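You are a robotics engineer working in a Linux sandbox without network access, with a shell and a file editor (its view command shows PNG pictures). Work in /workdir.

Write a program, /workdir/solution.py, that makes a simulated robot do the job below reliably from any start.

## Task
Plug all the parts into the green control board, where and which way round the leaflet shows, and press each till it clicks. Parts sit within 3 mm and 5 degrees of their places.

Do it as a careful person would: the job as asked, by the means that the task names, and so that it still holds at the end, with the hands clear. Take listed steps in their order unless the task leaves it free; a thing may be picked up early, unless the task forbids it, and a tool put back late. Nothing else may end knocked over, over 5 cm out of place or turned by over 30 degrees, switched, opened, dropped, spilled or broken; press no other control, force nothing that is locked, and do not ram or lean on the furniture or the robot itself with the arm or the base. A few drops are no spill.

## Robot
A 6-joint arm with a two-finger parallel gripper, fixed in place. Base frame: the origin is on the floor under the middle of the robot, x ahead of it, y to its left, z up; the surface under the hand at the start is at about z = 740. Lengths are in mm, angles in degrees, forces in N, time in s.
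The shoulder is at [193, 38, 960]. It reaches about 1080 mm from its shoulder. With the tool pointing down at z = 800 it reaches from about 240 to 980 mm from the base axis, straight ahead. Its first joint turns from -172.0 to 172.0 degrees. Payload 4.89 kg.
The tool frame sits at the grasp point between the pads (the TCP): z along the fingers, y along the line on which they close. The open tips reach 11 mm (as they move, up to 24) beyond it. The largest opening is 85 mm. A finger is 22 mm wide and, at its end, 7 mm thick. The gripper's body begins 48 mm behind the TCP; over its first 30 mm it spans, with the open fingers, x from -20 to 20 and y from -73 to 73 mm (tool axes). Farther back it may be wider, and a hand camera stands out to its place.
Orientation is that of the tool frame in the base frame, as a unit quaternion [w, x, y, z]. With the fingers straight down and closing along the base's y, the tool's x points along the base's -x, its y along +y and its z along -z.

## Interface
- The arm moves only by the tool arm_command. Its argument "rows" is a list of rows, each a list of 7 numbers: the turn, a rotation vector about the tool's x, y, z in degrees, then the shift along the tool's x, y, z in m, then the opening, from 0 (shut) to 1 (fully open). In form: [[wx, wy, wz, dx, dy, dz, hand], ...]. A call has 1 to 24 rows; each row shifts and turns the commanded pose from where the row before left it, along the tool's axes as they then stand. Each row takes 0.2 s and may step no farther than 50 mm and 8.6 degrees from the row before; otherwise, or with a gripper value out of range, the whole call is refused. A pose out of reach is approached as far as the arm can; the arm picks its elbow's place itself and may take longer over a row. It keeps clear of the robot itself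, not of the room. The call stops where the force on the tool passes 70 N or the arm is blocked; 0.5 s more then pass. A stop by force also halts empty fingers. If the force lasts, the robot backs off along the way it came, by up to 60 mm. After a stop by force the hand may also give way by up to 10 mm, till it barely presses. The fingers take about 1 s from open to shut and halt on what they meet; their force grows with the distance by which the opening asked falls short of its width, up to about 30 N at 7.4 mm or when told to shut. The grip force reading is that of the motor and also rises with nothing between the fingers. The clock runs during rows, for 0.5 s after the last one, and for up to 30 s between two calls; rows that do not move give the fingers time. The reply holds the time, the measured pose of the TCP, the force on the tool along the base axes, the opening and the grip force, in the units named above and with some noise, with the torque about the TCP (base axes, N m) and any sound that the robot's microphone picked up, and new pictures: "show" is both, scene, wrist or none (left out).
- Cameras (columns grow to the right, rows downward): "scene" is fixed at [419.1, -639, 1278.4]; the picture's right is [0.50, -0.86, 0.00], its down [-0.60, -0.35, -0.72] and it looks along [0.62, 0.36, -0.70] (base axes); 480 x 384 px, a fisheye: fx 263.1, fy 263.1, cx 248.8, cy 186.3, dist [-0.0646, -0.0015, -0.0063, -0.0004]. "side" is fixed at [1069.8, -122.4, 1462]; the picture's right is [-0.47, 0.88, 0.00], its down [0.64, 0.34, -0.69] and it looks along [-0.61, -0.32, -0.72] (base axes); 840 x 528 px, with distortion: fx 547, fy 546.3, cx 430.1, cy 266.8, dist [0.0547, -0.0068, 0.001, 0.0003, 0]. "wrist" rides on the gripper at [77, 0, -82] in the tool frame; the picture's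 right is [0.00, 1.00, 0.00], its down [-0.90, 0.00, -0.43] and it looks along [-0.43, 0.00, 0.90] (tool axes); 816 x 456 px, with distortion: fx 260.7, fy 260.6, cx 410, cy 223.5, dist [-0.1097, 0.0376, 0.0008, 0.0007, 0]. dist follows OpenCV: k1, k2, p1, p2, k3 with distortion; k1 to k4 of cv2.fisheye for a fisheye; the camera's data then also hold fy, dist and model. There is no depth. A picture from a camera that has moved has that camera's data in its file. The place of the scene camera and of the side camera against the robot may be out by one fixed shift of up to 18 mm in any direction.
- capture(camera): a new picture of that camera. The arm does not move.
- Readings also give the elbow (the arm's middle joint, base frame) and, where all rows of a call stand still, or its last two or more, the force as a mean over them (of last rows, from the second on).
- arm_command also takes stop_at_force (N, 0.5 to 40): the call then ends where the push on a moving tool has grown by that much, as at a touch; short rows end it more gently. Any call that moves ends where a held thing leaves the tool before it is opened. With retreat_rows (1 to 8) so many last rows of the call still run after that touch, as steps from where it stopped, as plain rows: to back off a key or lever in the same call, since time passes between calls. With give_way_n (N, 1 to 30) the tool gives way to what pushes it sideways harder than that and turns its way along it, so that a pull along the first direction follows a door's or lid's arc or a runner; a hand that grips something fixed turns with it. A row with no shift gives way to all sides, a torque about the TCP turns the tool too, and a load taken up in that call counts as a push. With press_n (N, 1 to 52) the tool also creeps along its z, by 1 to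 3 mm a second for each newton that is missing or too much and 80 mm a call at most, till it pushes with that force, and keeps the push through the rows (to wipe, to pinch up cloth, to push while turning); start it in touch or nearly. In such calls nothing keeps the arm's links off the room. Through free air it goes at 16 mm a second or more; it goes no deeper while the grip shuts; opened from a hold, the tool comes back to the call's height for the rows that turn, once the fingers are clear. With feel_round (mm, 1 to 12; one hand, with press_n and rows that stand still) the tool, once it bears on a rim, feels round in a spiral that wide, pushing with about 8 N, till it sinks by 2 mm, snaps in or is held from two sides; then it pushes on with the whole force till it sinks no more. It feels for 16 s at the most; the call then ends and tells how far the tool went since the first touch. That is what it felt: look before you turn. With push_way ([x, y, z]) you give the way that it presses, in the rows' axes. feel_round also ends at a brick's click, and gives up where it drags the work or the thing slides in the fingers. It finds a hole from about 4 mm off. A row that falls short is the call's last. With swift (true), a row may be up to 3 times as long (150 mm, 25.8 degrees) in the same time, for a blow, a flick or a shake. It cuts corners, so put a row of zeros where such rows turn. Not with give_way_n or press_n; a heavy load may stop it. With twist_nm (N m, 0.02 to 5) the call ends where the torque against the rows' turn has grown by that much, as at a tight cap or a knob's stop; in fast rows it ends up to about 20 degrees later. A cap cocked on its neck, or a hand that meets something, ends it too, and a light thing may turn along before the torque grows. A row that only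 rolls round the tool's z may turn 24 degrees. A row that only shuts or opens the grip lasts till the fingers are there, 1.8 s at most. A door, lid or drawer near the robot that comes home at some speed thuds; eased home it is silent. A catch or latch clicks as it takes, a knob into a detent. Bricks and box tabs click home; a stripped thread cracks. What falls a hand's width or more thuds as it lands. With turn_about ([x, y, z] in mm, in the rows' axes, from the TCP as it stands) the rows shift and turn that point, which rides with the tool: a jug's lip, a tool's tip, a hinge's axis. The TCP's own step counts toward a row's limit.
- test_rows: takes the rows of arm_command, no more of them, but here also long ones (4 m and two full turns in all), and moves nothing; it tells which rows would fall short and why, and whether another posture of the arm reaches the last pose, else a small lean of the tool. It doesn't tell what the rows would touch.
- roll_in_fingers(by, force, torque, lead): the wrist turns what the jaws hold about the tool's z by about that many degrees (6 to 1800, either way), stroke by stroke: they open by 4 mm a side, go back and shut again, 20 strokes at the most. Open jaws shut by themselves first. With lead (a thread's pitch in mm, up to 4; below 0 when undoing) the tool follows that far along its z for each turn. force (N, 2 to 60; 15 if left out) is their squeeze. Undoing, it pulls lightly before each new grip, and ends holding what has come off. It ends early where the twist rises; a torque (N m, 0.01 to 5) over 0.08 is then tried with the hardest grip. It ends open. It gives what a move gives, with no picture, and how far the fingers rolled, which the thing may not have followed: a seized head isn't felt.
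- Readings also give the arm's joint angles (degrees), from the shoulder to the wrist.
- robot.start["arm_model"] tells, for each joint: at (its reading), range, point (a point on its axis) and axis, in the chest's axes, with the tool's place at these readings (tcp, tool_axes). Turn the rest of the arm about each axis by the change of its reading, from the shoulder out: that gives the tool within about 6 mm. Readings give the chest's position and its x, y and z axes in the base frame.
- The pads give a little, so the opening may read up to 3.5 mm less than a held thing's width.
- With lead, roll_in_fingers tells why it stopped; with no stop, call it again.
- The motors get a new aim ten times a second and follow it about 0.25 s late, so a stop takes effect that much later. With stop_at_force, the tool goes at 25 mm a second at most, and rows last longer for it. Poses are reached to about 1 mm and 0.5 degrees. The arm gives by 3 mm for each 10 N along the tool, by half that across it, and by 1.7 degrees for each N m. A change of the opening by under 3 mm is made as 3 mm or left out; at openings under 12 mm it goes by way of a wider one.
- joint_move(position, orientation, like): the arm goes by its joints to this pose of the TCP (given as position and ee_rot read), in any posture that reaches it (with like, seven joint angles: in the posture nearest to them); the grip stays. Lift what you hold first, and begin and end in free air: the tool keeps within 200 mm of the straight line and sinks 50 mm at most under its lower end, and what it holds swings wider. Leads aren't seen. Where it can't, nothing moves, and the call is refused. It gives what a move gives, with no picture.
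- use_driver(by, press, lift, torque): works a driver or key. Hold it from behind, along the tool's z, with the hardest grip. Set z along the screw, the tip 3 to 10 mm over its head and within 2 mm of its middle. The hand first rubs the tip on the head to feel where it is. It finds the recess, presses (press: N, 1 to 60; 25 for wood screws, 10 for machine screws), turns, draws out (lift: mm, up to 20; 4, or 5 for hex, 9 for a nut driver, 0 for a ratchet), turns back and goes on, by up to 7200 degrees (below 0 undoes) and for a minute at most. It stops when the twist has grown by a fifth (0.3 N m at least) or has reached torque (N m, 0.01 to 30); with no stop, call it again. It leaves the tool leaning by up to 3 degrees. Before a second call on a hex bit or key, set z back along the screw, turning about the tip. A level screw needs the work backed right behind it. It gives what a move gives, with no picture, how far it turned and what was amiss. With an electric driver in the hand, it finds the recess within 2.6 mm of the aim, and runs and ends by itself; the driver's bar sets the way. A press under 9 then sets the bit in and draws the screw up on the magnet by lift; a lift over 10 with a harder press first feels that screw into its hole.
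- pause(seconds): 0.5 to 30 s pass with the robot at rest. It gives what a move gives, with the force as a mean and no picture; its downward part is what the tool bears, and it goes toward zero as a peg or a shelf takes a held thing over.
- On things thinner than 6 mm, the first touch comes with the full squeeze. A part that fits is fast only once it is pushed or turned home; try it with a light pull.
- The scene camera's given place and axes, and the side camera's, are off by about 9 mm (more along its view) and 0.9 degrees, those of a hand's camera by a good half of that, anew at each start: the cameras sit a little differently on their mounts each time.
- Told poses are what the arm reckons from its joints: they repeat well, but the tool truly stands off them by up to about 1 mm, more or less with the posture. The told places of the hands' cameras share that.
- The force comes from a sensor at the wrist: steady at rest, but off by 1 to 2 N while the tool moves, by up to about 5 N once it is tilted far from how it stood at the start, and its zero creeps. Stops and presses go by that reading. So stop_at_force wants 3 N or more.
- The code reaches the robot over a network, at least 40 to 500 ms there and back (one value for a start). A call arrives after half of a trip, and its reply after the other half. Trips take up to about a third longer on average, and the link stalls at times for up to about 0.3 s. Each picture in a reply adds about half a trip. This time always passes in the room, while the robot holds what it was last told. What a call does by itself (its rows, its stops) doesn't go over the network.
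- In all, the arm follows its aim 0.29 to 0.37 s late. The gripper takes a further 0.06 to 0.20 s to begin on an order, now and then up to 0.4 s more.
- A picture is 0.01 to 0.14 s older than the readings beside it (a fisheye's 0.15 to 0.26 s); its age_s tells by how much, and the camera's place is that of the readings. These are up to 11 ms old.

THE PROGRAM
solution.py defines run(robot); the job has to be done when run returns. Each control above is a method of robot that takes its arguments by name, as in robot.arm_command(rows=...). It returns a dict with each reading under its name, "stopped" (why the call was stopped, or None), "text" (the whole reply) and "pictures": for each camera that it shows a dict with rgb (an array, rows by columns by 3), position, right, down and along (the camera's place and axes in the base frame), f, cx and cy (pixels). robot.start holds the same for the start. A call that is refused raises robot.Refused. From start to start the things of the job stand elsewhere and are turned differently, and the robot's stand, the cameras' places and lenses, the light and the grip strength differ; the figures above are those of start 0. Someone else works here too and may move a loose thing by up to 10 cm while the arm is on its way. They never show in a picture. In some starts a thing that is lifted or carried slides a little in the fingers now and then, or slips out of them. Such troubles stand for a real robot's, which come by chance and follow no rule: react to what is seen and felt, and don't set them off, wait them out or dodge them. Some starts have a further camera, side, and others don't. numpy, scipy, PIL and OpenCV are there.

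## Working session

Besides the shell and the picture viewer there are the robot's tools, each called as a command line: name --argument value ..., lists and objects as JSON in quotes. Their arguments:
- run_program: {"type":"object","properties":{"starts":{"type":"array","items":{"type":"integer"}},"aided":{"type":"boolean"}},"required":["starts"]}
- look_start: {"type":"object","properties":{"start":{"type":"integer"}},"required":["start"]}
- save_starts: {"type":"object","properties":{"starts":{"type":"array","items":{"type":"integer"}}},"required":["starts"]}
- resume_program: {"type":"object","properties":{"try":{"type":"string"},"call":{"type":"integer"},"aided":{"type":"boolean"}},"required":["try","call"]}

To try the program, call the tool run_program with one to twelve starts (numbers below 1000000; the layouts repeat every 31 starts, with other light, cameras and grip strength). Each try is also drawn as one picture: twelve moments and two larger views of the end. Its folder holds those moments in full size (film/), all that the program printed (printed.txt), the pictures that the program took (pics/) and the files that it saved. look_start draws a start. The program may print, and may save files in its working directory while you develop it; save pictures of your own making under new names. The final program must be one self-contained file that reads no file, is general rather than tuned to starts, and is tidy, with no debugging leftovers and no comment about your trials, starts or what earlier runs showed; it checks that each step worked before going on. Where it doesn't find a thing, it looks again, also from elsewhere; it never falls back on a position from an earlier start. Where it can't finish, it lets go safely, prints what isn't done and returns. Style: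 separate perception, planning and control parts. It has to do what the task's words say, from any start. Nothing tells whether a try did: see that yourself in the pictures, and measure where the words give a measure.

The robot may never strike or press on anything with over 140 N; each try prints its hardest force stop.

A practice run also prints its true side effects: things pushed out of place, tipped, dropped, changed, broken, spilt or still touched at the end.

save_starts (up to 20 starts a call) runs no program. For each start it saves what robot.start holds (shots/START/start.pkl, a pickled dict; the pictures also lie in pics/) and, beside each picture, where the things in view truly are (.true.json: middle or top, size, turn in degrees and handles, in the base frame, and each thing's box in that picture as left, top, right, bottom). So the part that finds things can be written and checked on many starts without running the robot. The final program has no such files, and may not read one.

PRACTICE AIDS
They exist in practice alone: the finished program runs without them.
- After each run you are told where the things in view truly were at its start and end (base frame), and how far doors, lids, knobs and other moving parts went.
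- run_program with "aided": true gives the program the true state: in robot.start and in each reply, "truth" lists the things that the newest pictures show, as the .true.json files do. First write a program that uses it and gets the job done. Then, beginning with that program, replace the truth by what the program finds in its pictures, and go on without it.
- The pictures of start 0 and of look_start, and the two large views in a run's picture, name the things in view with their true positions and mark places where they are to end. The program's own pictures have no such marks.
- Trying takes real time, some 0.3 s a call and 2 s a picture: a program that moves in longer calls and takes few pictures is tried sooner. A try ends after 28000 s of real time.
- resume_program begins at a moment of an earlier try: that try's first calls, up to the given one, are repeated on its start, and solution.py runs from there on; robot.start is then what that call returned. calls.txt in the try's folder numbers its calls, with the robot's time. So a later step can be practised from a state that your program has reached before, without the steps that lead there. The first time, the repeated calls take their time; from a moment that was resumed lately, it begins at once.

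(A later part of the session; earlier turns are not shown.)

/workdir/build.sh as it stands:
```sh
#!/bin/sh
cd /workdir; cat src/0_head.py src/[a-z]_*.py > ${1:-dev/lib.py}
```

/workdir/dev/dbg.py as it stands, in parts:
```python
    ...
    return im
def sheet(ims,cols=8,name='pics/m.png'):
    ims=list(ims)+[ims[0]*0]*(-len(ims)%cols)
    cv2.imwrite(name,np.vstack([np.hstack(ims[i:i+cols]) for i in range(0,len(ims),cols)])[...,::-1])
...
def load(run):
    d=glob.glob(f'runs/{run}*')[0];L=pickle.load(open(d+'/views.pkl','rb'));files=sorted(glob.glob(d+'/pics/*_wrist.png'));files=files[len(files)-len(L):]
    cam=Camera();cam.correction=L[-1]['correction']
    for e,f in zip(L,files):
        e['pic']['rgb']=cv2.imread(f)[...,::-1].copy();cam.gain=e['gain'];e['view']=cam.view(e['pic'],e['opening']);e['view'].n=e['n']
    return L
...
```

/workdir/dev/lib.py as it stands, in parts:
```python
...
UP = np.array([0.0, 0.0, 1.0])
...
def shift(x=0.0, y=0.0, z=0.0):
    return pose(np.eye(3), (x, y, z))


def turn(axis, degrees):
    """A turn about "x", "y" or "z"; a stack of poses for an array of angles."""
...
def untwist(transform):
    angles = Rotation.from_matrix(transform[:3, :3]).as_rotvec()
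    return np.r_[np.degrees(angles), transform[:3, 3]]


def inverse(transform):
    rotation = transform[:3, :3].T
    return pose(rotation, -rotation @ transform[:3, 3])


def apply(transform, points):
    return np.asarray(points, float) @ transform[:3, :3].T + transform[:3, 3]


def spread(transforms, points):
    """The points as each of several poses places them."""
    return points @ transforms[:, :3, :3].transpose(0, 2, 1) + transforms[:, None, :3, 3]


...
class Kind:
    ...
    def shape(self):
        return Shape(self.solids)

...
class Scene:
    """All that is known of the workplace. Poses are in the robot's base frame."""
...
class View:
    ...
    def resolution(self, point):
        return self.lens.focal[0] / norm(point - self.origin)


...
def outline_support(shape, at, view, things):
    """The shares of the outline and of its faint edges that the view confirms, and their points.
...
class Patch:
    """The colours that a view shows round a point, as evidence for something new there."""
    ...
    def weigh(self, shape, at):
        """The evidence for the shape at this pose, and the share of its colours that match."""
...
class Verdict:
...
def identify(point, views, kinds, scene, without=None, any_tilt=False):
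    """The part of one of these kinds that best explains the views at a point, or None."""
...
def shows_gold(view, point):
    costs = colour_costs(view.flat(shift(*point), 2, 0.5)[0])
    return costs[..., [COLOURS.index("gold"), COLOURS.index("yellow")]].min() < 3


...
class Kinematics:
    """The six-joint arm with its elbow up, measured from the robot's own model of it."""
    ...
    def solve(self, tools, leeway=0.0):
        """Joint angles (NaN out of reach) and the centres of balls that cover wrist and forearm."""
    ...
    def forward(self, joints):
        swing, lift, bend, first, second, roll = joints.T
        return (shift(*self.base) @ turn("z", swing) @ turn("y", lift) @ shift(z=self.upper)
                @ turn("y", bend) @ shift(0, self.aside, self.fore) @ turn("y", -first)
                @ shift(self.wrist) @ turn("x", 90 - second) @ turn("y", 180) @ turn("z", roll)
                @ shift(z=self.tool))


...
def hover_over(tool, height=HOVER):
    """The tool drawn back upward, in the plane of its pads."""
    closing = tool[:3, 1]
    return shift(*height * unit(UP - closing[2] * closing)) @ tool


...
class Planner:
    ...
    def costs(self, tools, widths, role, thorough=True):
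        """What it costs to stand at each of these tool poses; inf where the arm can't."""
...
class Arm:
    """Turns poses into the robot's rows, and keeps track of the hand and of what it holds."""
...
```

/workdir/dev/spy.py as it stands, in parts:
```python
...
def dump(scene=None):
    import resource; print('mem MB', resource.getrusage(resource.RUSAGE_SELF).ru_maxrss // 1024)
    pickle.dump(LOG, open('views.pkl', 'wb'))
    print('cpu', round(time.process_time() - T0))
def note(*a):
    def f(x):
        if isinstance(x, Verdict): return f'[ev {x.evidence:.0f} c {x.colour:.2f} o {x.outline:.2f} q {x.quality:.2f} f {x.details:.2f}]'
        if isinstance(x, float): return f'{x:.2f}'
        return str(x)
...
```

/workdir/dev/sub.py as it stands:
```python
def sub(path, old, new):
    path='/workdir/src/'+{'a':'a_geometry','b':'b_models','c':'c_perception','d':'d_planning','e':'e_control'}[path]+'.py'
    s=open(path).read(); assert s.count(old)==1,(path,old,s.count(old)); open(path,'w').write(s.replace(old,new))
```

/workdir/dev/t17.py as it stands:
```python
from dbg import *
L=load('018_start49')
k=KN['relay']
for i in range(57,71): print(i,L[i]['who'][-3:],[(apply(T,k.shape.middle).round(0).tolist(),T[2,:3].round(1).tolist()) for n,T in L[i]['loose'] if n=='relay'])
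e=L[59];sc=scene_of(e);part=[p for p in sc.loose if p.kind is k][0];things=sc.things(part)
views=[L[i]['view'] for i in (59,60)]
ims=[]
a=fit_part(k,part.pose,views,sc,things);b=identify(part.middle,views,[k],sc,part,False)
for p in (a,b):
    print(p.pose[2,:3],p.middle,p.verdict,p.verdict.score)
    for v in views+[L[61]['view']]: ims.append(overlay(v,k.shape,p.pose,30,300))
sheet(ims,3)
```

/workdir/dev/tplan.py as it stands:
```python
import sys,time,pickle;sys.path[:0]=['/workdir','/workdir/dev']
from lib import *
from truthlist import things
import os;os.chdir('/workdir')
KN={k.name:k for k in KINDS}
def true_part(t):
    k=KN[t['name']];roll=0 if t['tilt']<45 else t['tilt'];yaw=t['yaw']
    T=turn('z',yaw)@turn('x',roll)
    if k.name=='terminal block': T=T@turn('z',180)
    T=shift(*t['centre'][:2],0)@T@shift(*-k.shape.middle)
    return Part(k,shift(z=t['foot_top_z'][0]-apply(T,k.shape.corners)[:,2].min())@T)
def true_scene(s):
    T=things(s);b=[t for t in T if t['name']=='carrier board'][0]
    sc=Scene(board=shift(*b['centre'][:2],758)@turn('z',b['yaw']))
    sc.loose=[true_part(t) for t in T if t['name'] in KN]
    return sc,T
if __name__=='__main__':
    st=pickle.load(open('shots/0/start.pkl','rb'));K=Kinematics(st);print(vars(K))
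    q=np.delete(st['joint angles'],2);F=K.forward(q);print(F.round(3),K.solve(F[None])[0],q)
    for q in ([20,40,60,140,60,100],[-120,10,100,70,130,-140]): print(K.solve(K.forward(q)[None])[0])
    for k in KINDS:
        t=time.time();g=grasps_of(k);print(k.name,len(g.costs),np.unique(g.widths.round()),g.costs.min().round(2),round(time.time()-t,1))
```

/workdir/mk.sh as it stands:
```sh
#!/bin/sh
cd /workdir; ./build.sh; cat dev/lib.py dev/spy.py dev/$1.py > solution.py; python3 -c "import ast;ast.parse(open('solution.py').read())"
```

```bash
cd /workdir; python3 - <<'EOF'
import sys;sys.path.insert(0,'/workdir/dev')
from sub import sub
sub('c','''    details: float           # share of its faint edges, as of metal on the bench, that is found
''','''    score: float             # by which rival poses and kinds are ranked
''')
sub('c','''
    @property
    def score(self):
        return max(self.evidence, 1.0) * (0.25 + self.quality) * (1 + self.details)
''','')
sub('c','''    rows, weights = [], []
    for view in views:
        evidence, colour = Patch(view, middle, shape.radius, 0.8, things).weigh(shape, at)
        outline, faint, count = outline_support(shape, at, view, things)
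        rows.append((evidence, colour, outline, faint))
        weights.append(count * view.resolution(middle) * (0.1 + colour * outline) ** 1.5 + 1e-6)
    return Verdict(*np.average(rows, 0, weights))
''','''    evidence, colour, outline, faint, count, resolution = np.transpose([
        (*Patch(view, middle, shape.radius, 0.8, things).weigh(shape, at),
         *outline_support(shape, at, view, things), view.resolution(middle)) for view in views])
    weights = count * resolution * (0.1 + colour * outline) ** 1.5 + 1e-6
    scores = np.maximum(evidence, 1) * (0.15 + colour * outline) * (1 + faint)
    return Verdict(*np.average([evidence, colour, outline], 1, weights), np.average(scores, 0, resolution))
''')
sub('c','''        verdict.details = np.mean([shows_gold(view, apply(at, kind.dot)) for view in views])
''','''        verdict.score *= 0.7 + 0.7 * np.mean([shows_gold(view, apply(at, kind.dot)) for view in views])
''')
sub('e','rival = identify(part.middle, views, kinds, scene, part, any_tilt)','rival = identify(part.middle, views[-3:], kinds, scene, part, any_tilt)')
EOF
sed -i 's/ f {x.details:.2f}/ s {x.score:.0f}/' dev/spy.py; ./build.sh; python3 dev/t17.py | tail -2
cat > dev/t20.py <<'EOF'
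from dbg import *
import types
for run,idx in (('018_start51',(41,44,47,50)),('018_start48',(42,45))):
    L=load(run)
    st=pickle.load(open(glob.glob(f'shots/{int(run[9:])%31}/start.pkl')[0],'rb'));K=Kinematics(st)
    for i in idx:
        e=L[i];t=e['view'].tool
        tools=np.array([hover_over(t,h) for h in (0,-12,-36)])
        j,b=K.solve(tools)
        print(run,i,'n',e['n'],t[:3,3],'z',t[:3,2],'x',t[:3,0],'miss',e['miss'],'\n',j,'ball z',b[2,:,2])
EOF
python3 dev/t20.py
```

```text
[-0.  1.  0.] [ 557.7  -329.28  747.55] Verdict(evidence=np.float64(1509.5022081506047), colour=np.float64(0.7171907650836756), outline=np.float64(0.7127730095912606), score=np.float64(1233.3537700684356)) 1233.3537700684356
[-0.  1.  0.] [ 557.7  -329.28  747.55] Verdict(evidence=np.float64(1509.6130552838258), colour=np.float64(0.7170120733509401), outline=np.float64(0.7136526648920397), score=np.float64(1233.2862793706518)) 1233.2862793706518
018_start51 41 n 173 [ 505.27 -279.79  801.57] z [ 0.74 -0.33 -0.58] x [ 0.54 -0.21  0.81] miss [ 0.41 -0.51 -2.06  1.8  -0.13 -0.14] 
 [[-60.68  46.47 143.96 238.89  61.06 155.01]
 [-60.72  49.14 143.27 240.84  61.02 154.98]
 [-60.81  54.27 141.68 244.35  60.96 154.91]] ball z [874.18 906.1  920.61 868.71 816.39 831.35 831.35 906.73 982.12]
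018_start51 44 n 185 [ 504.95 -278.49  800.37] z [ 0.73 -0.34 -0.59] x [ 0.54 -0.24  0.81] miss [-0.06 -1.05 -0.71  0.65 -1.2  -0.03] 
 [[-60.01  46.43 144.05 239.02  62.42 156.98]
 [-60.03  49.11 143.36 241.    62.4  156.96]
 [-60.07  54.26 141.77 244.55  62.37 156.93]] ball z [874.19 906.46 921.14 869.01 816.6  831.58 831.58 906.93 982.29]
018_start51 47 n 197 [ 504.09 -279.1   799.95] z [ 0.73 -0.35 -0.58] x [ 0.53 -0.24  0.81] miss [-0.09 -0.76 -0.86 -0.11  0.19 -0.42] 
 [[-60.14  46.76 144.08 239.59  62.4  157.04]
 [-60.17  49.43 143.38 241.56  62.38 157.03]
 [-60.21  54.58 141.77 245.08  62.35 156.99]] ball z [873.26 905.39 920.   867.81 815.23 830.26 830.26 905.49 980.72]
018_start51 50 n 209 [ 506.65 -280.54  803.47] z [ 0.52 -0.24 -0.82] x [-0.75  0.35 -0.57] miss [-0.21  0.36  0.   -0.13 -0.18 -0.1 ] 
 [[-54.78  28.16 139.87 198.92  73.43 -25.2 ]
 [-54.77  30.62 139.78 201.29  73.43 -25.19]
 [-54.76  35.57 139.36 205.82  73.44 -25.18]] ball z [ 921.38  966.62  987.18  940.95  905.03  915.3   915.3   993.39 1071.49]
018_start48 42 n 160 [ 733.93 -547.18  799.08] z [-0.44 -0.79 -0.42] x [-0.21 -0.37  0.91] miss [-0.1  -0.11  0.28  0.34  0.07  0.46] 
 [[ -33.49   73.65   46.1   129.3   154.5  -100.43]
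 [ -33.49   74.78   45.62  129.96  154.5  -100.43]
 [ -33.49   77.15   44.45  131.15  154.5  -100.42]] ball z [842.5  865.85 876.47 857.56 845.96 849.27 849.27 890.35 931.42]
018_start48 45 n 177 [ 733.66 -546.27  798.95] z [-0.43 -0.79 -0.43] x [-0.2  -0.37  0.91] miss [ 0.03 -0.15  0.01  0.15  0.77  0.19] 
 [[ -33.46   73.47   46.63  130.17  154.42 -101.08]
 [ -33.46   74.61   46.16  130.84  154.42 -101.08]
 [ -33.46   76.97   45.    132.04  154.42 -101.08]] ball z [842.48 865.87 876.5  857.13 844.91 848.4  848.4  889.91 931.42]
```

```bash
cd /workdir; cat > dev/m_probe.py <<'EOF'
def run(robot):
    K=Kinematics(robot.start);sc=Scene();arm=Arm(robot,sc)
    print(robot.start['arm_model']['range'])
    def test(j):
        T=K.forward(np.array([j],float))[0]
        s=untwist(inverse(arm.aim)@T)
        r=robot.test_rows(rows=[[*s[:3].tolist(),*(s[3:]/1000).tolist(),0.3]])
        print(np.round(j),T[:3,3].round(),r['text'][:330].replace('\n',' | '))
    for j in ([-60.68,46.47,143.96,238.89,61.06,155.01],[-60.72,49.14,143.27,240.84,61.02,154.98],[-60.81,54.27,141.68,244.35,60.96,154.91],
              [-33.49,73.65,46.1,129.3,154.5,-100.43],[-33.49,77.15,44.45,131.15,154.5,-100.42],[-54.76,35.57,139.36,205.82,73.44,-25.18]):
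        test(j)
EOF
./mk.sh m_probe
```

```text
(no output)
```

run_program --starts '[51]' --aided true

```text
start 51: the program ran to its end; ended at 2 s after 6 calls; force stops 0; side effects: none; picture: runs/019_start51/film.png
truly, at the start (base frame, mm): carrier board middle [746.0, -110.0, 759.0], turned -90.0 degrees; processor module middle [758.0, 58.0, 749.0], turned 84.0 degrees; motor driver middle [671.0, -283.0, 751.0], turned -122.0 degrees; motor driver middle [825.0, -309.0, 751.0], turned -19.0 degrees; radio module middle [536.0, -11.0, 749.0], turned -18.0 degrees; relay middle [643.0, -360.0, 748.0], turned -90.0 degrees; relay middle [525.0, -289.0, 748.0], turned -115.0 degrees; terminal block middle [603.0, -276.0, 751.0], turned 17.0 degrees; terminal block middle [557.0, -221.0, 746.0], turned 60.0 degrees; blade fuse middle [828.0, 54.0, 743.0], turned -168.0 degrees; display module middle [691.0, 39.0, 749.0], turned 41.0 degrees; buzzer middle [550.0, -121.0, 749.0], turned -22.0 degrees; distance sensor middle [592.0, 9.0, 747.0], turned 100.0 degrees; speed knob middle [744.0, -316.0, 748.0], turned -105.0 degrees; yellow lead middle [596.0, -467.0, 748.0]; parts holder middle [616.0, -176.0, 748.0], turned -93.0 degrees
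truly, at the end (base frame, mm): carrier board middle [746.0, -110.0, 759.0], turned -90.0 degrees; processor module middle [758.0, 58.0, 749.0], turned 84.0 degrees; motor driver middle [671.0, -283.0, 751.0], turned -122.0 degrees; motor driver middle [825.0, -309.0, 751.0], turned -19.0 degrees; radio module middle [536.0, -11.0, 749.0], turned -18.0 degrees; relay middle [643.0, -360.0, 748.0], turned -90.0 degrees; relay middle [525.0, -289.0, 748.0], turned -115.0 degrees; terminal block middle [603.0, -276.0, 751.0], turned 17.0 degrees; terminal block middle [557.0, -221.0, 746.0], turned 60.0 degrees; blade fuse middle [828.0, 54.0, 743.0], turned -168.0 degrees; display module middle [691.0, 39.0, 749.0], turned 41.0 degrees; buzzer middle [550.0, -121.0, 749.0], turned -22.0 degrees; distance sensor middle [592.0, 9.0, 747.0], turned 100.0 degrees; speed knob middle [744.0, -316.0, 748.0], turned -105.0 degrees; yellow lead middle [596.0, -467.0, 748.0]; parts holder middle [616.0, -176.0, 748.0], turned -93.0 degrees
[[-170.0, 170.0], [-95.0, 112.0], [0.0, 0.0], [2.0, 164.0], [-66.0, 273.0], [-170.0, 170.0], [-175.0, 175.0]]
[-61.  46. 144. 239.  61. 155.] [ 505. -280.  802.] would fall short: row 1 (row 1: joint 6 at its end (1 is at the shoulder); short by 52.0 mm and 28.0 degrees; another posture of the arm reaches the last pose)
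[-61.  49. 143. 241.  61. 155.] [ 505. -280.  790.] would fall short: row 1 (row 1: joint 6 at its end (1 is at the shoulder); short by 54.0 mm and 28.0 degrees; no clear posture reaches the last pose from here; it does with the tool turned by [8.0, -3.0, 12.0] degrees about the base axes)
[-61.  54. 142. 244.  61. 155.] [ 505. -281.  766.] would fall short: row 1 (row 1: joint 6 at its end (1 is at the shoulder); short by 57.0 mm and 28.0 degrees; no clear posture reaches the last pose from here; it does with the tool turned by [-2.0, 12.0, -9.0] degrees about the base axes)
[ -33.   74.   46.  129.  154. -100.] [ 734. -547.  799.] would fall short: row 1 (row 1: the arm would meet the robot's body; short by 35.0 mm and 6.0 degrees; no clear posture reaches the last pose from here; it does with the tool turned by [13.0, -7.0, 0.0] degrees about the base axes)
[ -33.   77.   44.  131.  154. -100.] [ 734. -547.  763.] would fall short: row 1 (row 1: the arm would meet the robot's body; short by 38.0 mm and 7.0 degrees; no clear posture reaches the last pose from here; it does with the tool turned by [13.0, -7.0, 0.0] degrees about the base axes)
[-55.  36. 139. 206.  73. -25.] [ 507. -281.  768.] every row is in reach
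```

```bash
cd /workdir; cat > dev/m_probe.py <<'EOF'
def run(robot):
    K=Kinematics(robot.start);sc=Scene();arm=Arm(robot,sc)
    rng=np.random.default_rng(int(abs(robot.start['position'][0])))
    j0=K.solve(arm.aim[None],10)[0][0];out=[]
    K.limits[4]=(15,165)
    while len(out)<700:
        r=rng.uniform(430,1000) if rng.random()<.5 else rng.uniform(430,600);b=rng.uniform(-70,70)
        T=turn('z',b)@shift(r,0,rng.uniform(765,830))@turn('z',rng.uniform(0,360))@turn('y',rng.uniform(30,68))@turn('z',rng.uniform(0,360))@turn('y',180)
        j=K.solve(T[None],4)[0][0]
        if not np.isfinite(j).all(): continue
        mid=np.array([j[0],min(j[1],40),min(j[2],100),0,90,j[5]]);mid[3]=mid[1]+mid[2]
        js=np.vstack([j0+(mid-j0)*s for s in np.linspace(0,1,7)[1:]]+[mid+(j-mid)*s for s in np.linspace(0,1,9)[1:]])
        tools=K.forward(js)
        steps=[untwist(inverse(a)@c) for a,c in zip([arm.aim,*tools],tools)]
        try: t=robot.test_rows(rows=[[*s[:3].tolist(),*(s[3:]/1000).tolist(),0.3] for s in steps])['text']
        except robot.Refused as e: t='REFUSED '+str(e)
        out.append((js,t))
    pickle.dump((out,robot.start['arm_model'],robot.start['chest position']),open('probe.pkl','wb'))
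EOF
./mk.sh m_probe
```

```text
(no output)
```

run_program --starts '[51,48]' --aided true

```text
start 51: the program ran to its end; ended at 268 s after 700 calls; force stops 0; side effects: none; picture: runs/020_start51/film.png
truly, at the start (base frame, mm): carrier board middle [746.0, -110.0, 759.0], turned -90.0 degrees; processor module middle [758.0, 58.0, 749.0], turned 84.0 degrees; motor driver middle [671.0, -283.0, 751.0], turned -122.0 degrees; motor driver middle [825.0, -309.0, 751.0], turned -19.0 degrees; radio module middle [536.0, -11.0, 749.0], turned -18.0 degrees; relay middle [643.0, -360.0, 748.0], turned -90.0 degrees; relay middle [525.0, -289.0, 748.0], turned -115.0 degrees; terminal block middle [603.0, -276.0, 751.0], turned 17.0 degrees; terminal block middle [557.0, -221.0, 746.0], turned 60.0 degrees; blade fuse middle [828.0, 54.0, 743.0], turned -168.0 degrees; display module middle [691.0, 39.0, 749.0], turned 41.0 degrees; buzzer middle [550.0, -121.0, 749.0], turned -22.0 degrees; distance sensor middle [592.0, 9.0, 747.0], turned 100.0 degrees; speed knob middle [744.0, -316.0, 748.0], turned -105.0 degrees; yellow lead middle [596.0, -467.0, 748.0]; parts holder middle [616.0, -176.0, 748.0], turned -93.0 degrees
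truly, at the end (base frame, mm): carrier board middle [746.0, -110.0, 759.0], turned -90.0 degrees; processor module middle [758.0, 58.0, 749.0], turned 84.0 degrees; motor driver middle [671.0, -283.0, 751.0], turned -122.0 degrees; motor driver middle [825.0, -309.0, 751.0], turned -19.0 degrees; radio module middle [536.0, -11.0, 749.0], turned -18.0 degrees; relay middle [643.0, -360.0, 748.0], turned -90.0 degrees; relay middle [525.0, -289.0, 748.0], turned -115.0 degrees; terminal block middle [603.0, -276.0, 751.0], turned 17.0 degrees; terminal block middle [557.0, -221.0, 746.0], turned 60.0 degrees; blade fuse middle [828.0, 54.0, 743.0], turned -168.0 degrees; display module middle [691.0, 39.0, 749.0], turned 41.0 degrees; buzzer middle [550.0, -121.0, 749.0], turned -22.0 degrees; distance sensor middle [592.0, 9.0, 747.0], turned 100.0 degrees; speed knob middle [744.0, -316.0, 748.0], turned -105.0 degrees; yellow lead middle [596.0, -467.0, 748.0]; parts holder middle [616.0, -176.0, 748.0], turned -93.0 degrees

start 48: the program ran to its end; ended at 100 s after 700 calls; force stops 0; side effects: none; picture: runs/020_start48/film.png
truly, at the start (base frame, mm): carrier board middle [540.0, -593.0, 759.0], turned -177.0 degrees; processor module middle [747.0, -628.0, 749.0], turned 52.0 degrees; motor driver middle [428.0, -403.0, 751.0], turned -82.0 degrees; motor driver middle [340.0, -450.0, 751.0], turned -1.0 degrees; radio module middle [744.0, -418.0, 749.0], turned 57.0 degrees; relay middle [532.0, -376.0, 748.0], turned 100.0 degrees; relay middle [379.0, -496.0, 748.0], turned -68.0 degrees; terminal block middle [815.0, -591.0, 746.0], turned 0.0 degrees; terminal block middle [765.0, -487.0, 746.0], turned -108.0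 degrees; blade fuse middle [670.0, -392.0, 743.0], turned -99.0 degrees; display module middle [618.0, -381.0, 749.0], turned 33.0 degrees; buzzer middle [430.0, -480.0, 749.0], turned -134.0 degrees; distance sensor middle [380.0, -400.0, 747.0], turned -93.0 degrees; speed knob middle [351.0, -553.0, 748.0], turned -155.0 degrees; yellow plug middle [130.0, -426.0, 766.0], turned 0.0 degrees; yellow plug middle [130.0, -466.0, 766.0], turned 0.0 degrees
truly, at the end (base frame, mm): carrier board middle [540.0, -593.0, 759.0], turned -177.0 degrees; processor module middle [747.0, -628.0, 749.0], turned 52.0 degrees; motor driver middle [428.0, -403.0, 751.0], turned -82.0 degrees; motor driver middle [340.0, -450.0, 751.0], turned -1.0 degrees; radio module middle [744.0, -418.0, 749.0], turned 57.0 degrees; relay middle [532.0, -376.0, 748.0], turned 100.0 degrees; relay middle [379.0, -496.0, 748.0], turned -68.0 degrees; terminal block middle [815.0, -591.0, 746.0], turned 0.0 degrees; terminal block middle [765.0, -487.0, 746.0], turned -108.0 degrees; blade fuse middle [670.0, -392.0, 743.0], turned -99.0 degrees; display module middle [618.0, -381.0, 749.0], turned 33.0 degrees; buzzer middle [430.0, -480.0, 749.0], turned -134.0 degrees; distance sensor middle [380.0, -400.0, 747.0], turned -93.0 degrees; speed knob middle [351.0, -553.0, 748.0], turned -155.0 degrees; yellow plug middle [130.0, -426.0, 766.0], turned 0.0 degrees; yellow plug middle [130.0, -466.0, 766.0], turned 0.0 degrees
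```

```bash
cd /workdir; cat > dev/t21.py <<'EOF'
from dbg import *
import re
from collections import Counter
import matplotlib; matplotlib.use('Agg')
EOF
python3 -c "import matplotlib" 2>&1 | tail -1; cat > dev/t21.py <<'EOF'
from dbg import *
import re
from collections import Counter
J=[];Y=[];c=Counter()
for s in (51,48):
    out,model,chest=pickle.load(open(f'runs/020_start{s}/probe.pkl','rb'))
    K=Kinematics({'arm_model':model,'chest position':chest});print(K.base,K.upper,K.fore,K.aside,K.wrist,K.tool)
    for js,t in out:
        why=re.sub(r'[-\d.]+','',t)[:90];c[re.sub(r'rows? ?[, and]*','',why)]+=1
        J.append(js[-1]);Y.append(t)
for k,v in c.most_common(12): print(v,k)
J=np.array(J)
bad=np.array(['body' in t for t in Y]);other=np.array([('every row' not in t) for t in Y])&~bad
np.savez('dev/probe.npz',J=J,bad=bad,other=other)
im=np.full((900,1350,3),255,np.uint8)
names=['swing','lift','bend','w1','w2','w3']
for n,(a,b) in enumerate(((3,4),(4,5),(2,3),(3,5),(1,2),(1,3))):
    ox,oy=(n%3)*450,(n//3)*450
    lo,hi=J.min(0),J.max(0)
    for j,x,o in zip(J,bad,other):
        cv2.circle(im,(int(ox+25+400*(j[a]-lo[a])/(hi[a]-lo[a])),int(oy+425-400*(j[b]-lo[b])/(hi[b]-lo[b]))),2,(0,0,255) if x else (255,0,0) if o else (170,200,170),-1)
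    cv2.putText(im,f'x {names[a]} {lo[a]:.0f}..{hi[a]:.0f}  y {names[b]} {lo[b]:.0f}..{hi[b]:.0f}',(ox+20,oy+15),0,.5,(0,0,0))
cv2.imwrite('pics/m.png',im)
EOF
python3 dev/t21.py
```

```text
ModuleNotFoundError: No module named 'matplotlib'
[ 60.1  -0.2 960.2] 425.0341179430434 392.02333896405537 133.99661 99.94766624613555 242.02017
[ 60.   -0.1 959.8] 424.98349038298966 392.0367130598892 133.98761999999996 100.0403386402385 242.0273600000001
1370 every is in reach
16 would fall short: (: the arm would meet the robot's body; short by  mm and  degre
4 would fall short: (: the arm would meet the robot's body; short by  mm and  deg
4 would fall short: (: the arm would meet the robot's body; short
2 would fall short: (: the arm would meet the robot's body; short by  mm and  d
1 would fall short: (: the arm would meet the robot's body; short by  mm and 
1 would fall short: (: the arm would meet the robot's body; short by 
1 would fall short: (: the arm would meet the robot's body; short b
1 would fall short: (: the arm would meet the robot's body; sho
```

View /workdir/pics/m.png

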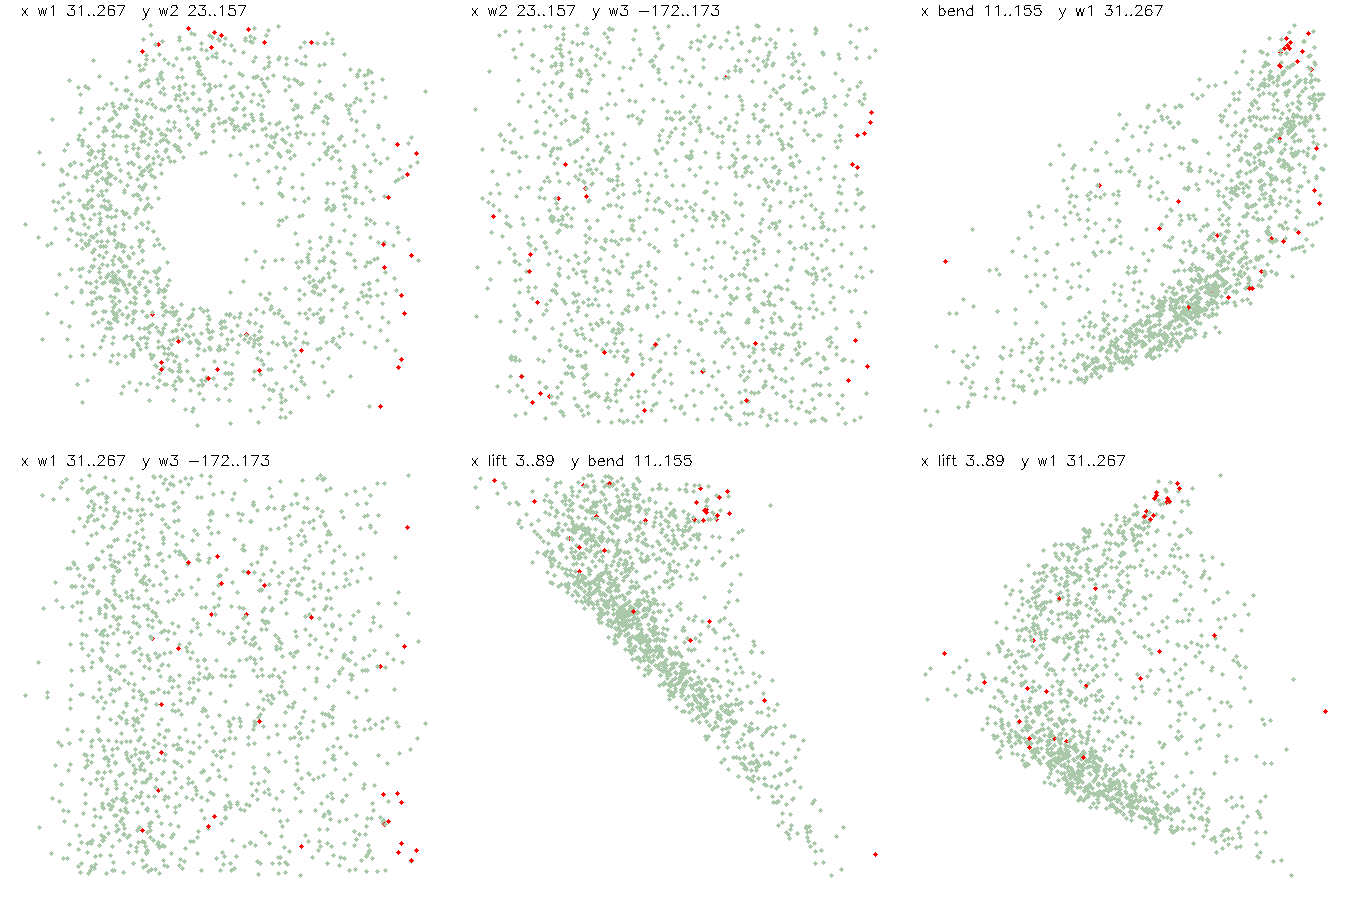

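```bash
cd /workdir; cat >> dev/t21.py <<'EOF'
T=K.forward(J);_,balls=K.solve(T,30)
def seg(p,a,b):
    d=b-a;t=np.clip(((p-a)*d).sum(-1)/(d*d).sum(-1),0,1);return norm(p-a-t[...,None]*d,axis=-1)
sw,li,be=np.radians(J[:,:3].T);ahead=np.c_[np.cos(sw),np.sin(sw),0*sw];left=np.cross(UP,ahead)
elbow=K.base+K.upper*(np.sin(li)[:,None]*ahead+np.cos(li)[:,None]*UP)
end=elbow+K.fore*(np.sin(li+be)[:,None]*ahead+np.cos(li+be)[:,None]*UP)
cam=spread(T,np.array([[85,0,-95.]]))[:,0]
reach=((end-K.base)*ahead).sum(1)
f1=seg(cam,elbow,end);f2=seg(cam,K.base+134*left,elbow+134*left);f3=norm((cam-K.base)[:,:2],axis=1)
for i in sorted(np.flatnonzero(bad|other),key=lambda i:J[i,4]):
    print(J[i].round(),'reach %.0f z %.0f cam-fore %.0f cam-upper %.0f cam-base %.0f'%(reach[i],end[i,2],f1[i],f2[i],f3[i]),re.findall(r'short: (.*?) \(',Y[i]),re.findall(r'short by (.*?)[;)]',Y[i])[:1])
ok=~bad&~other
print(np.sort(reach[ok])[:40].round()); print(np.sort(f1[ok])[:40].round());print(np.sort(J[ok,4])[-40:].round())
EOF
python3 dev/t21.py | tail -40
```

```text
1 would fall short: (: the arm would meet the robot's body; short by  mm and 
1 would fall short: (: the arm would meet the robot's body; short by 
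1 would fall short: (: the arm would meet the robot's body; short b
1 would fall short: (: the arm would meet the robot's body; sho
[-68.  52. 150. 240.  29.   8.] reach 188 z 859 cam-fore 275 cam-upper 291 cam-base 359 ['row 12, 13, 14'] ['6.0 mm and 1.0 degrees']
[-125.   29.  140.  139.   39. -131.] reach 281 z 946 cam-fore 297 cam-upper 412 cam-base 402 ['row 4, 5, 6, 7, 8, 9, 10, 11, 12, 13, 14'] ['13.0 mm and 0.0 degrees']
[-119.   26.  151.  169.   41.  -40.] reach 206 z 949 cam-fore 252 cam-upper 278 cam-base 303 ['row 5, 6, 7, 8, 9, 10, 11, 12, 13, 14'] ['5.0 mm and 1.0 degrees']
[-121.   31.  128.  111.   42.  -25.] reach 362 z 960 cam-fore 254 cam-upper 310 cam-base 361 ['row 5, 6, 7, 8, 9, 10, 11, 12, 13, 14'] ['83.0 mm and 16.0 degrees']
[-111.   16.  145.  144.   42.  102.] reach 244 z 998 cam-fore 323 cam-upper 379 cam-base 458 ['row 6, 7, 13, 14'] ['5.0 mm and 2.0 degrees']
[-100.   56.  147.  251.   42. -153.] reach 200 z 837 cam-fore 280 cam-upper 306 cam-base 466 ['row 13, 14'] ['45.0 mm and 6.0 degrees']
[-117.   26.  129.  111.   44.  -66.] reach 355 z 990 cam-fore 253 cam-upper 326 cam-base 348 ['row 5, 6, 7, 8, 9, 10, 11, 12, 13, 14'] ['36.0 mm and 4.0 degrees']
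[ -95.   55.  140.  252.   45. -145.] reach 244 z 824 cam-fore 274 cam-upper 322 cam-base 497 ['row 14'] ['52.0 mm and 8.0 degrees']
[-117.   32.  152.  194.   48. -148.] reach 199 z 929 cam-fore 298 cam-upper 411 cam-base 439 ['row 5, 6, 7, 8, 9, 10, 11, 12, 13, 14'] ['56.0 mm and 4.0 degrees']
[-116.   23.  132.  122.   51.   23.] reach 332 z 994 cam-fore 270 cam-upper 319 cam-base 391 ['row 6, 7, 8, 9, 10, 11, 12, 13, 14'] ['91.0 mm and 19.0 degrees']
[-109.    7.  153.  161.   53.   53.] reach 188 z 1013 cam-fore 291 cam-upper 278 cam-base 365 ['row 12, 13, 14'] ['25.0 mm and 3.0 degrees']
[-110.   26.  120.  106.   60.   32.] reach 404 z 1018 cam-fore 269 cam-upper 358 cam-base 434 ['row 7, 8, 9, 10, 11, 12, 13, 14'] ['32.0 mm and 5.0 degrees']
[-96.  53. 141. 255.  60.  24.] reach 242 z 836 cam-fore 263 cam-upper 353 cam-base 422 ['row 14'] ['41.0 mm and 6.0 degrees']
[ -56.   53.  142.  253.   66. -110.] reach 238 z 839 cam-fore 231 cam-upper 351 cam-base 463 ['row 14'] ['41.0 mm and 6.0 degrees']
[ -89.   52.  138.  243.   76. -129.] reach 264 z 834 cam-fore 236 cam-upper 377 cam-base 495 ['row 14'] ['7.0 mm and 1.0 degrees']
[ -75.   58.  141.  258.   80. -160.] reach 234 z 814 cam-fore 225 cam-upper 297 cam-base 473 ['row 13, 14'] ['16.0 mm and 3.0 degrees']
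[ -73.   50.  139.  242.   83. -103.] reach 265 z 843 cam-fore 205 cam-upper 388 cam-base 466 ['row 14'] ['15.0 mm and 3.0 degrees']
[ -69.   51.  145.  245.   99. -126.] reach 224 z 850 cam-fore 190 cam-upper 344 cam-base 426 ['row 13, 14'] ['15.0 mm and 3.0 degrees']
[-77.  53. 142. 256. 107. 127.] reach 235 z 837 cam-fore 247 cam-upper 325 cam-base 475 ['row 13, 14'] ['4.0 mm and 1.0 degrees']
[  56.   58.  149.  261.  114. -151.] reach 183 z 837 cam-fore 148 cam-upper 263 cam-base 382 ['row 14'] ['48.0 mm and 6.0 degrees']
[ -78.   55.  139.  250.  117. -102.] reach 255 z 822 cam-fore 128 cam-upper 333 cam-base 398 ['row 14'] ['34.0 mm and 6.0 degrees']
[  -0.   37.  106.  100.  148. -134.] reach 494 z 985 cam-fore 163 cam-upper 556 cam-base 593 ['row 14'] ['3.0 mm and 1.0 degrees']
[ 17.  25. 135. 141. 149.  53.] reach 311 z 975 cam-fore 148 cam-upper 348 cam-base 314 ['row 14'] ['16.0 mm and 4.0 degrees']
[-63.  34. 115. 109. 150. -99.] reach 442 z 981 cam-fore 119 cam-upper 499 cam-base 532 ['row 14'] ['5.0 mm and 2.0 degrees']
[ 29.  66.  74. 172. 151.  78.] reach 643 z 838 cam-fore 172 cam-upper 556 cam-base 792 ['row 14'] ['10.0 mm and 4.0 degrees']
[ -9.  40. 139. 200. 151.  49.] reach 284 z 895 cam-fore 140 cam-upper 405 cam-base 374 ['row 14'] ['12.0 mm and 2.0 degrees']
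[ 35.  50.  95. 146. 153.  79.] reach 550 z 916 cam-fore 169 cam-upper 561 cam-base 640 ['row 14'] ['20.0 mm and 6.0 degrees']
[  80.   38.  116.  143.  154. -122.] reach 433 z 942 cam-fore 148 cam-upper 508 cam-base 576 ['row 14'] ['29.0 mm and 8.0 degrees']
[-14.  54. 102. 163. 155.  88.] reach 503 z 854 cam-fore 173 cam-upper 560 cam-base 617 ['row 14'] ['15.0 mm and 5.0 degrees']
[  2.  89.  18. 127. 155.  97.] reach 798 z 844 cam-fore 180 cam-upper 574 cam-base 950 ['row 14'] ['11.0 mm and 2.0 degrees']
[180. 180. 181. 181. 182. 183. 183. 183. 185. 185. 186. 187. 188. 190. 191. 192. 193. 193. 194. 195. 195. 196. 196. 197. 198. 198. 198. 198. 199. 199. 200.
 200. 201. 202. 202. 202. 202. 203. 203. 204.]
[43. 45. 46. 49. 50. 52. 54. 60. 61. 62. 62. 64. 64. 65. 65. 66. 66. 67. 68. 69. 70. 71. 71. 72. 73. 73. 73. 73. 77. 79. 79. 80. 80. 81. 82. 84. 84. 85. 85.
 86.]
[148. 149. 149. 149. 149. 149. 150. 150. 150. 150. 150. 151. 151. 151. 151. 151. 151. 151. 151. 151. 152. 152. 152. 152. 152. 152. 152. 152. 153. 153. 153.
 153. 153. 154. 154. 154. 155. 155. 156. 157.]
```

```bash
cd /workdir; python3 - <<'EOF'
import sys;sys.path.insert(0,'/workdir/dev')
from sub import sub
sub('d','''    def forward(self, joints):
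''','''    @staticmethod
    def strain(joints):
        """A cost: high where the arm is nearly straight, or close to a joint's end or to itself."""
        swing, _, bend, first, second, roll = joints.T
        excess = [-swing - 98, first - 228, second + 12 * np.abs(np.sin(np.radians(roll))) - 152]
        return (14 / bend) ** 2 + (roll / 175) ** 12 + (np.maximum(excess, 0) ** 2).sum(0) / 5

    def forward(self, joints):
''')
sub('d','''        costs[index] = ((lean[index] / 50) ** 2 + 3 * camera_low ** 4 + (14 / joints[:, 2]) ** 2
                        + (np.abs(joints[:, 5]) / 175) ** 12)
''','''        costs[index] = (lean[index] / 50) ** 2 + 3 * camera_low ** 4 + Kinematics.strain(joints)
''')
sub('d','''np.nan_to_num(np.abs(joints - here).max(1)) / 120 + (20 / joints[:, 2]) ** 2)''','''np.nan_to_num(np.abs(joints - here).max(1)) / 120 + 2 * Kinematics.strain(joints))''')
EOF
./mk.sh m_all; cat dev/t7.py | head -40
```

```text
from dbg import *
from scipy.spatial import Delaunay
LF=pickle.load(open('dev/leaflets.pkl','rb'))
K=Kinematics(pickle.load(open('shots/0/start.pkl','rb')))
def desc(T): return '%s%2.0f'%('H' if T[2,0]>0 else 'L',angle_between(T[:3,2],-UP))
ONLY=os.environ.get('ONLY')
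def scene(s):
    sc,T=true_scene(s);sc.leaflet,sc.holder=LF[s];sc.clutter=np.zeros((0,3))
    hull=Delaunay(np.vstack([[p.middle[:2] for p in sc.loose],apply(sc.board,BOARD.corners)[:,:2]]))
    g=apply(sc.bench,np.array(list(product(range(-400,401,20),range(-400,401,20),[0]))));sc.bench_points=g[hull.find_simplex(g[:,:2])>=0]
    return sc
if __name__=='__main__':
  for s in map(int,sys.argv[1:]):
    t0=time.time();sc=scene(s)
    out=[];cur=shift(400,0,1050)@turn('y',180)
    for k in KINDS:
        for _ in k.seats:
            cands=[p for p in sc.loose if p.kind is k]
            if not cands: out.append(k.name[:4]+':absent');continue
            part=cands[0];txt=k.name[:4]+':'
            if ONLY and k.name[:4] not in ONLY: sc.loose.remove(part);sc.seated.append((k,sc.free_seats(k)[0]));continue
            for leg in range(4):
                P=Planner(K,sc,k,part);r=P.plan_pick(part,P.sockets())
                if r is None: txt+='***FAIL(r=%d)'%norm(part.middle[:2]-K.base[:2]);sc.loose.remove(part);sc.seated.append((k,sc.free_seats(k)[0]));break
                g,tool,st=r;put=st.pose@g.tools[0]
                c1=P.costs(tool[None],g.widths,'source')[0];c2=P.options(st,g)[0][0]
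                txt+='%s%s>%s%s'%('xyz'[np.abs(g.tools[0][:3,1]).argmax()],desc(tool),desc(put),'' if st.role=='socket' else '['+st.role+']')
                if c1+c2+g.costs[0]>7.5: txt+='(%.1f,%.1f,%.1f)'%(c1,g.costs[0],c2)
                if Navigator(K,sc,g.widths[0]+20).route(cur,hover_over(tool)) is None: txt+='!R1'
                sc.loose.remove(part)
                if Navigator(K,sc,g.widths[0],apply(inverse(g.tools[0]),k.shape.corners)).route(hover_over(tool),hover_over(put)) is None: txt+='!R2'
                cur=hover_over(put)
                if st.role=='socket': sc.seated.append((k,st.seat));break
                part=Part(k,st.pose);sc.loose.append(part)
            out.append(txt)
    print(s,' '.join(out),round(time.time()-t0),flush=True)
```

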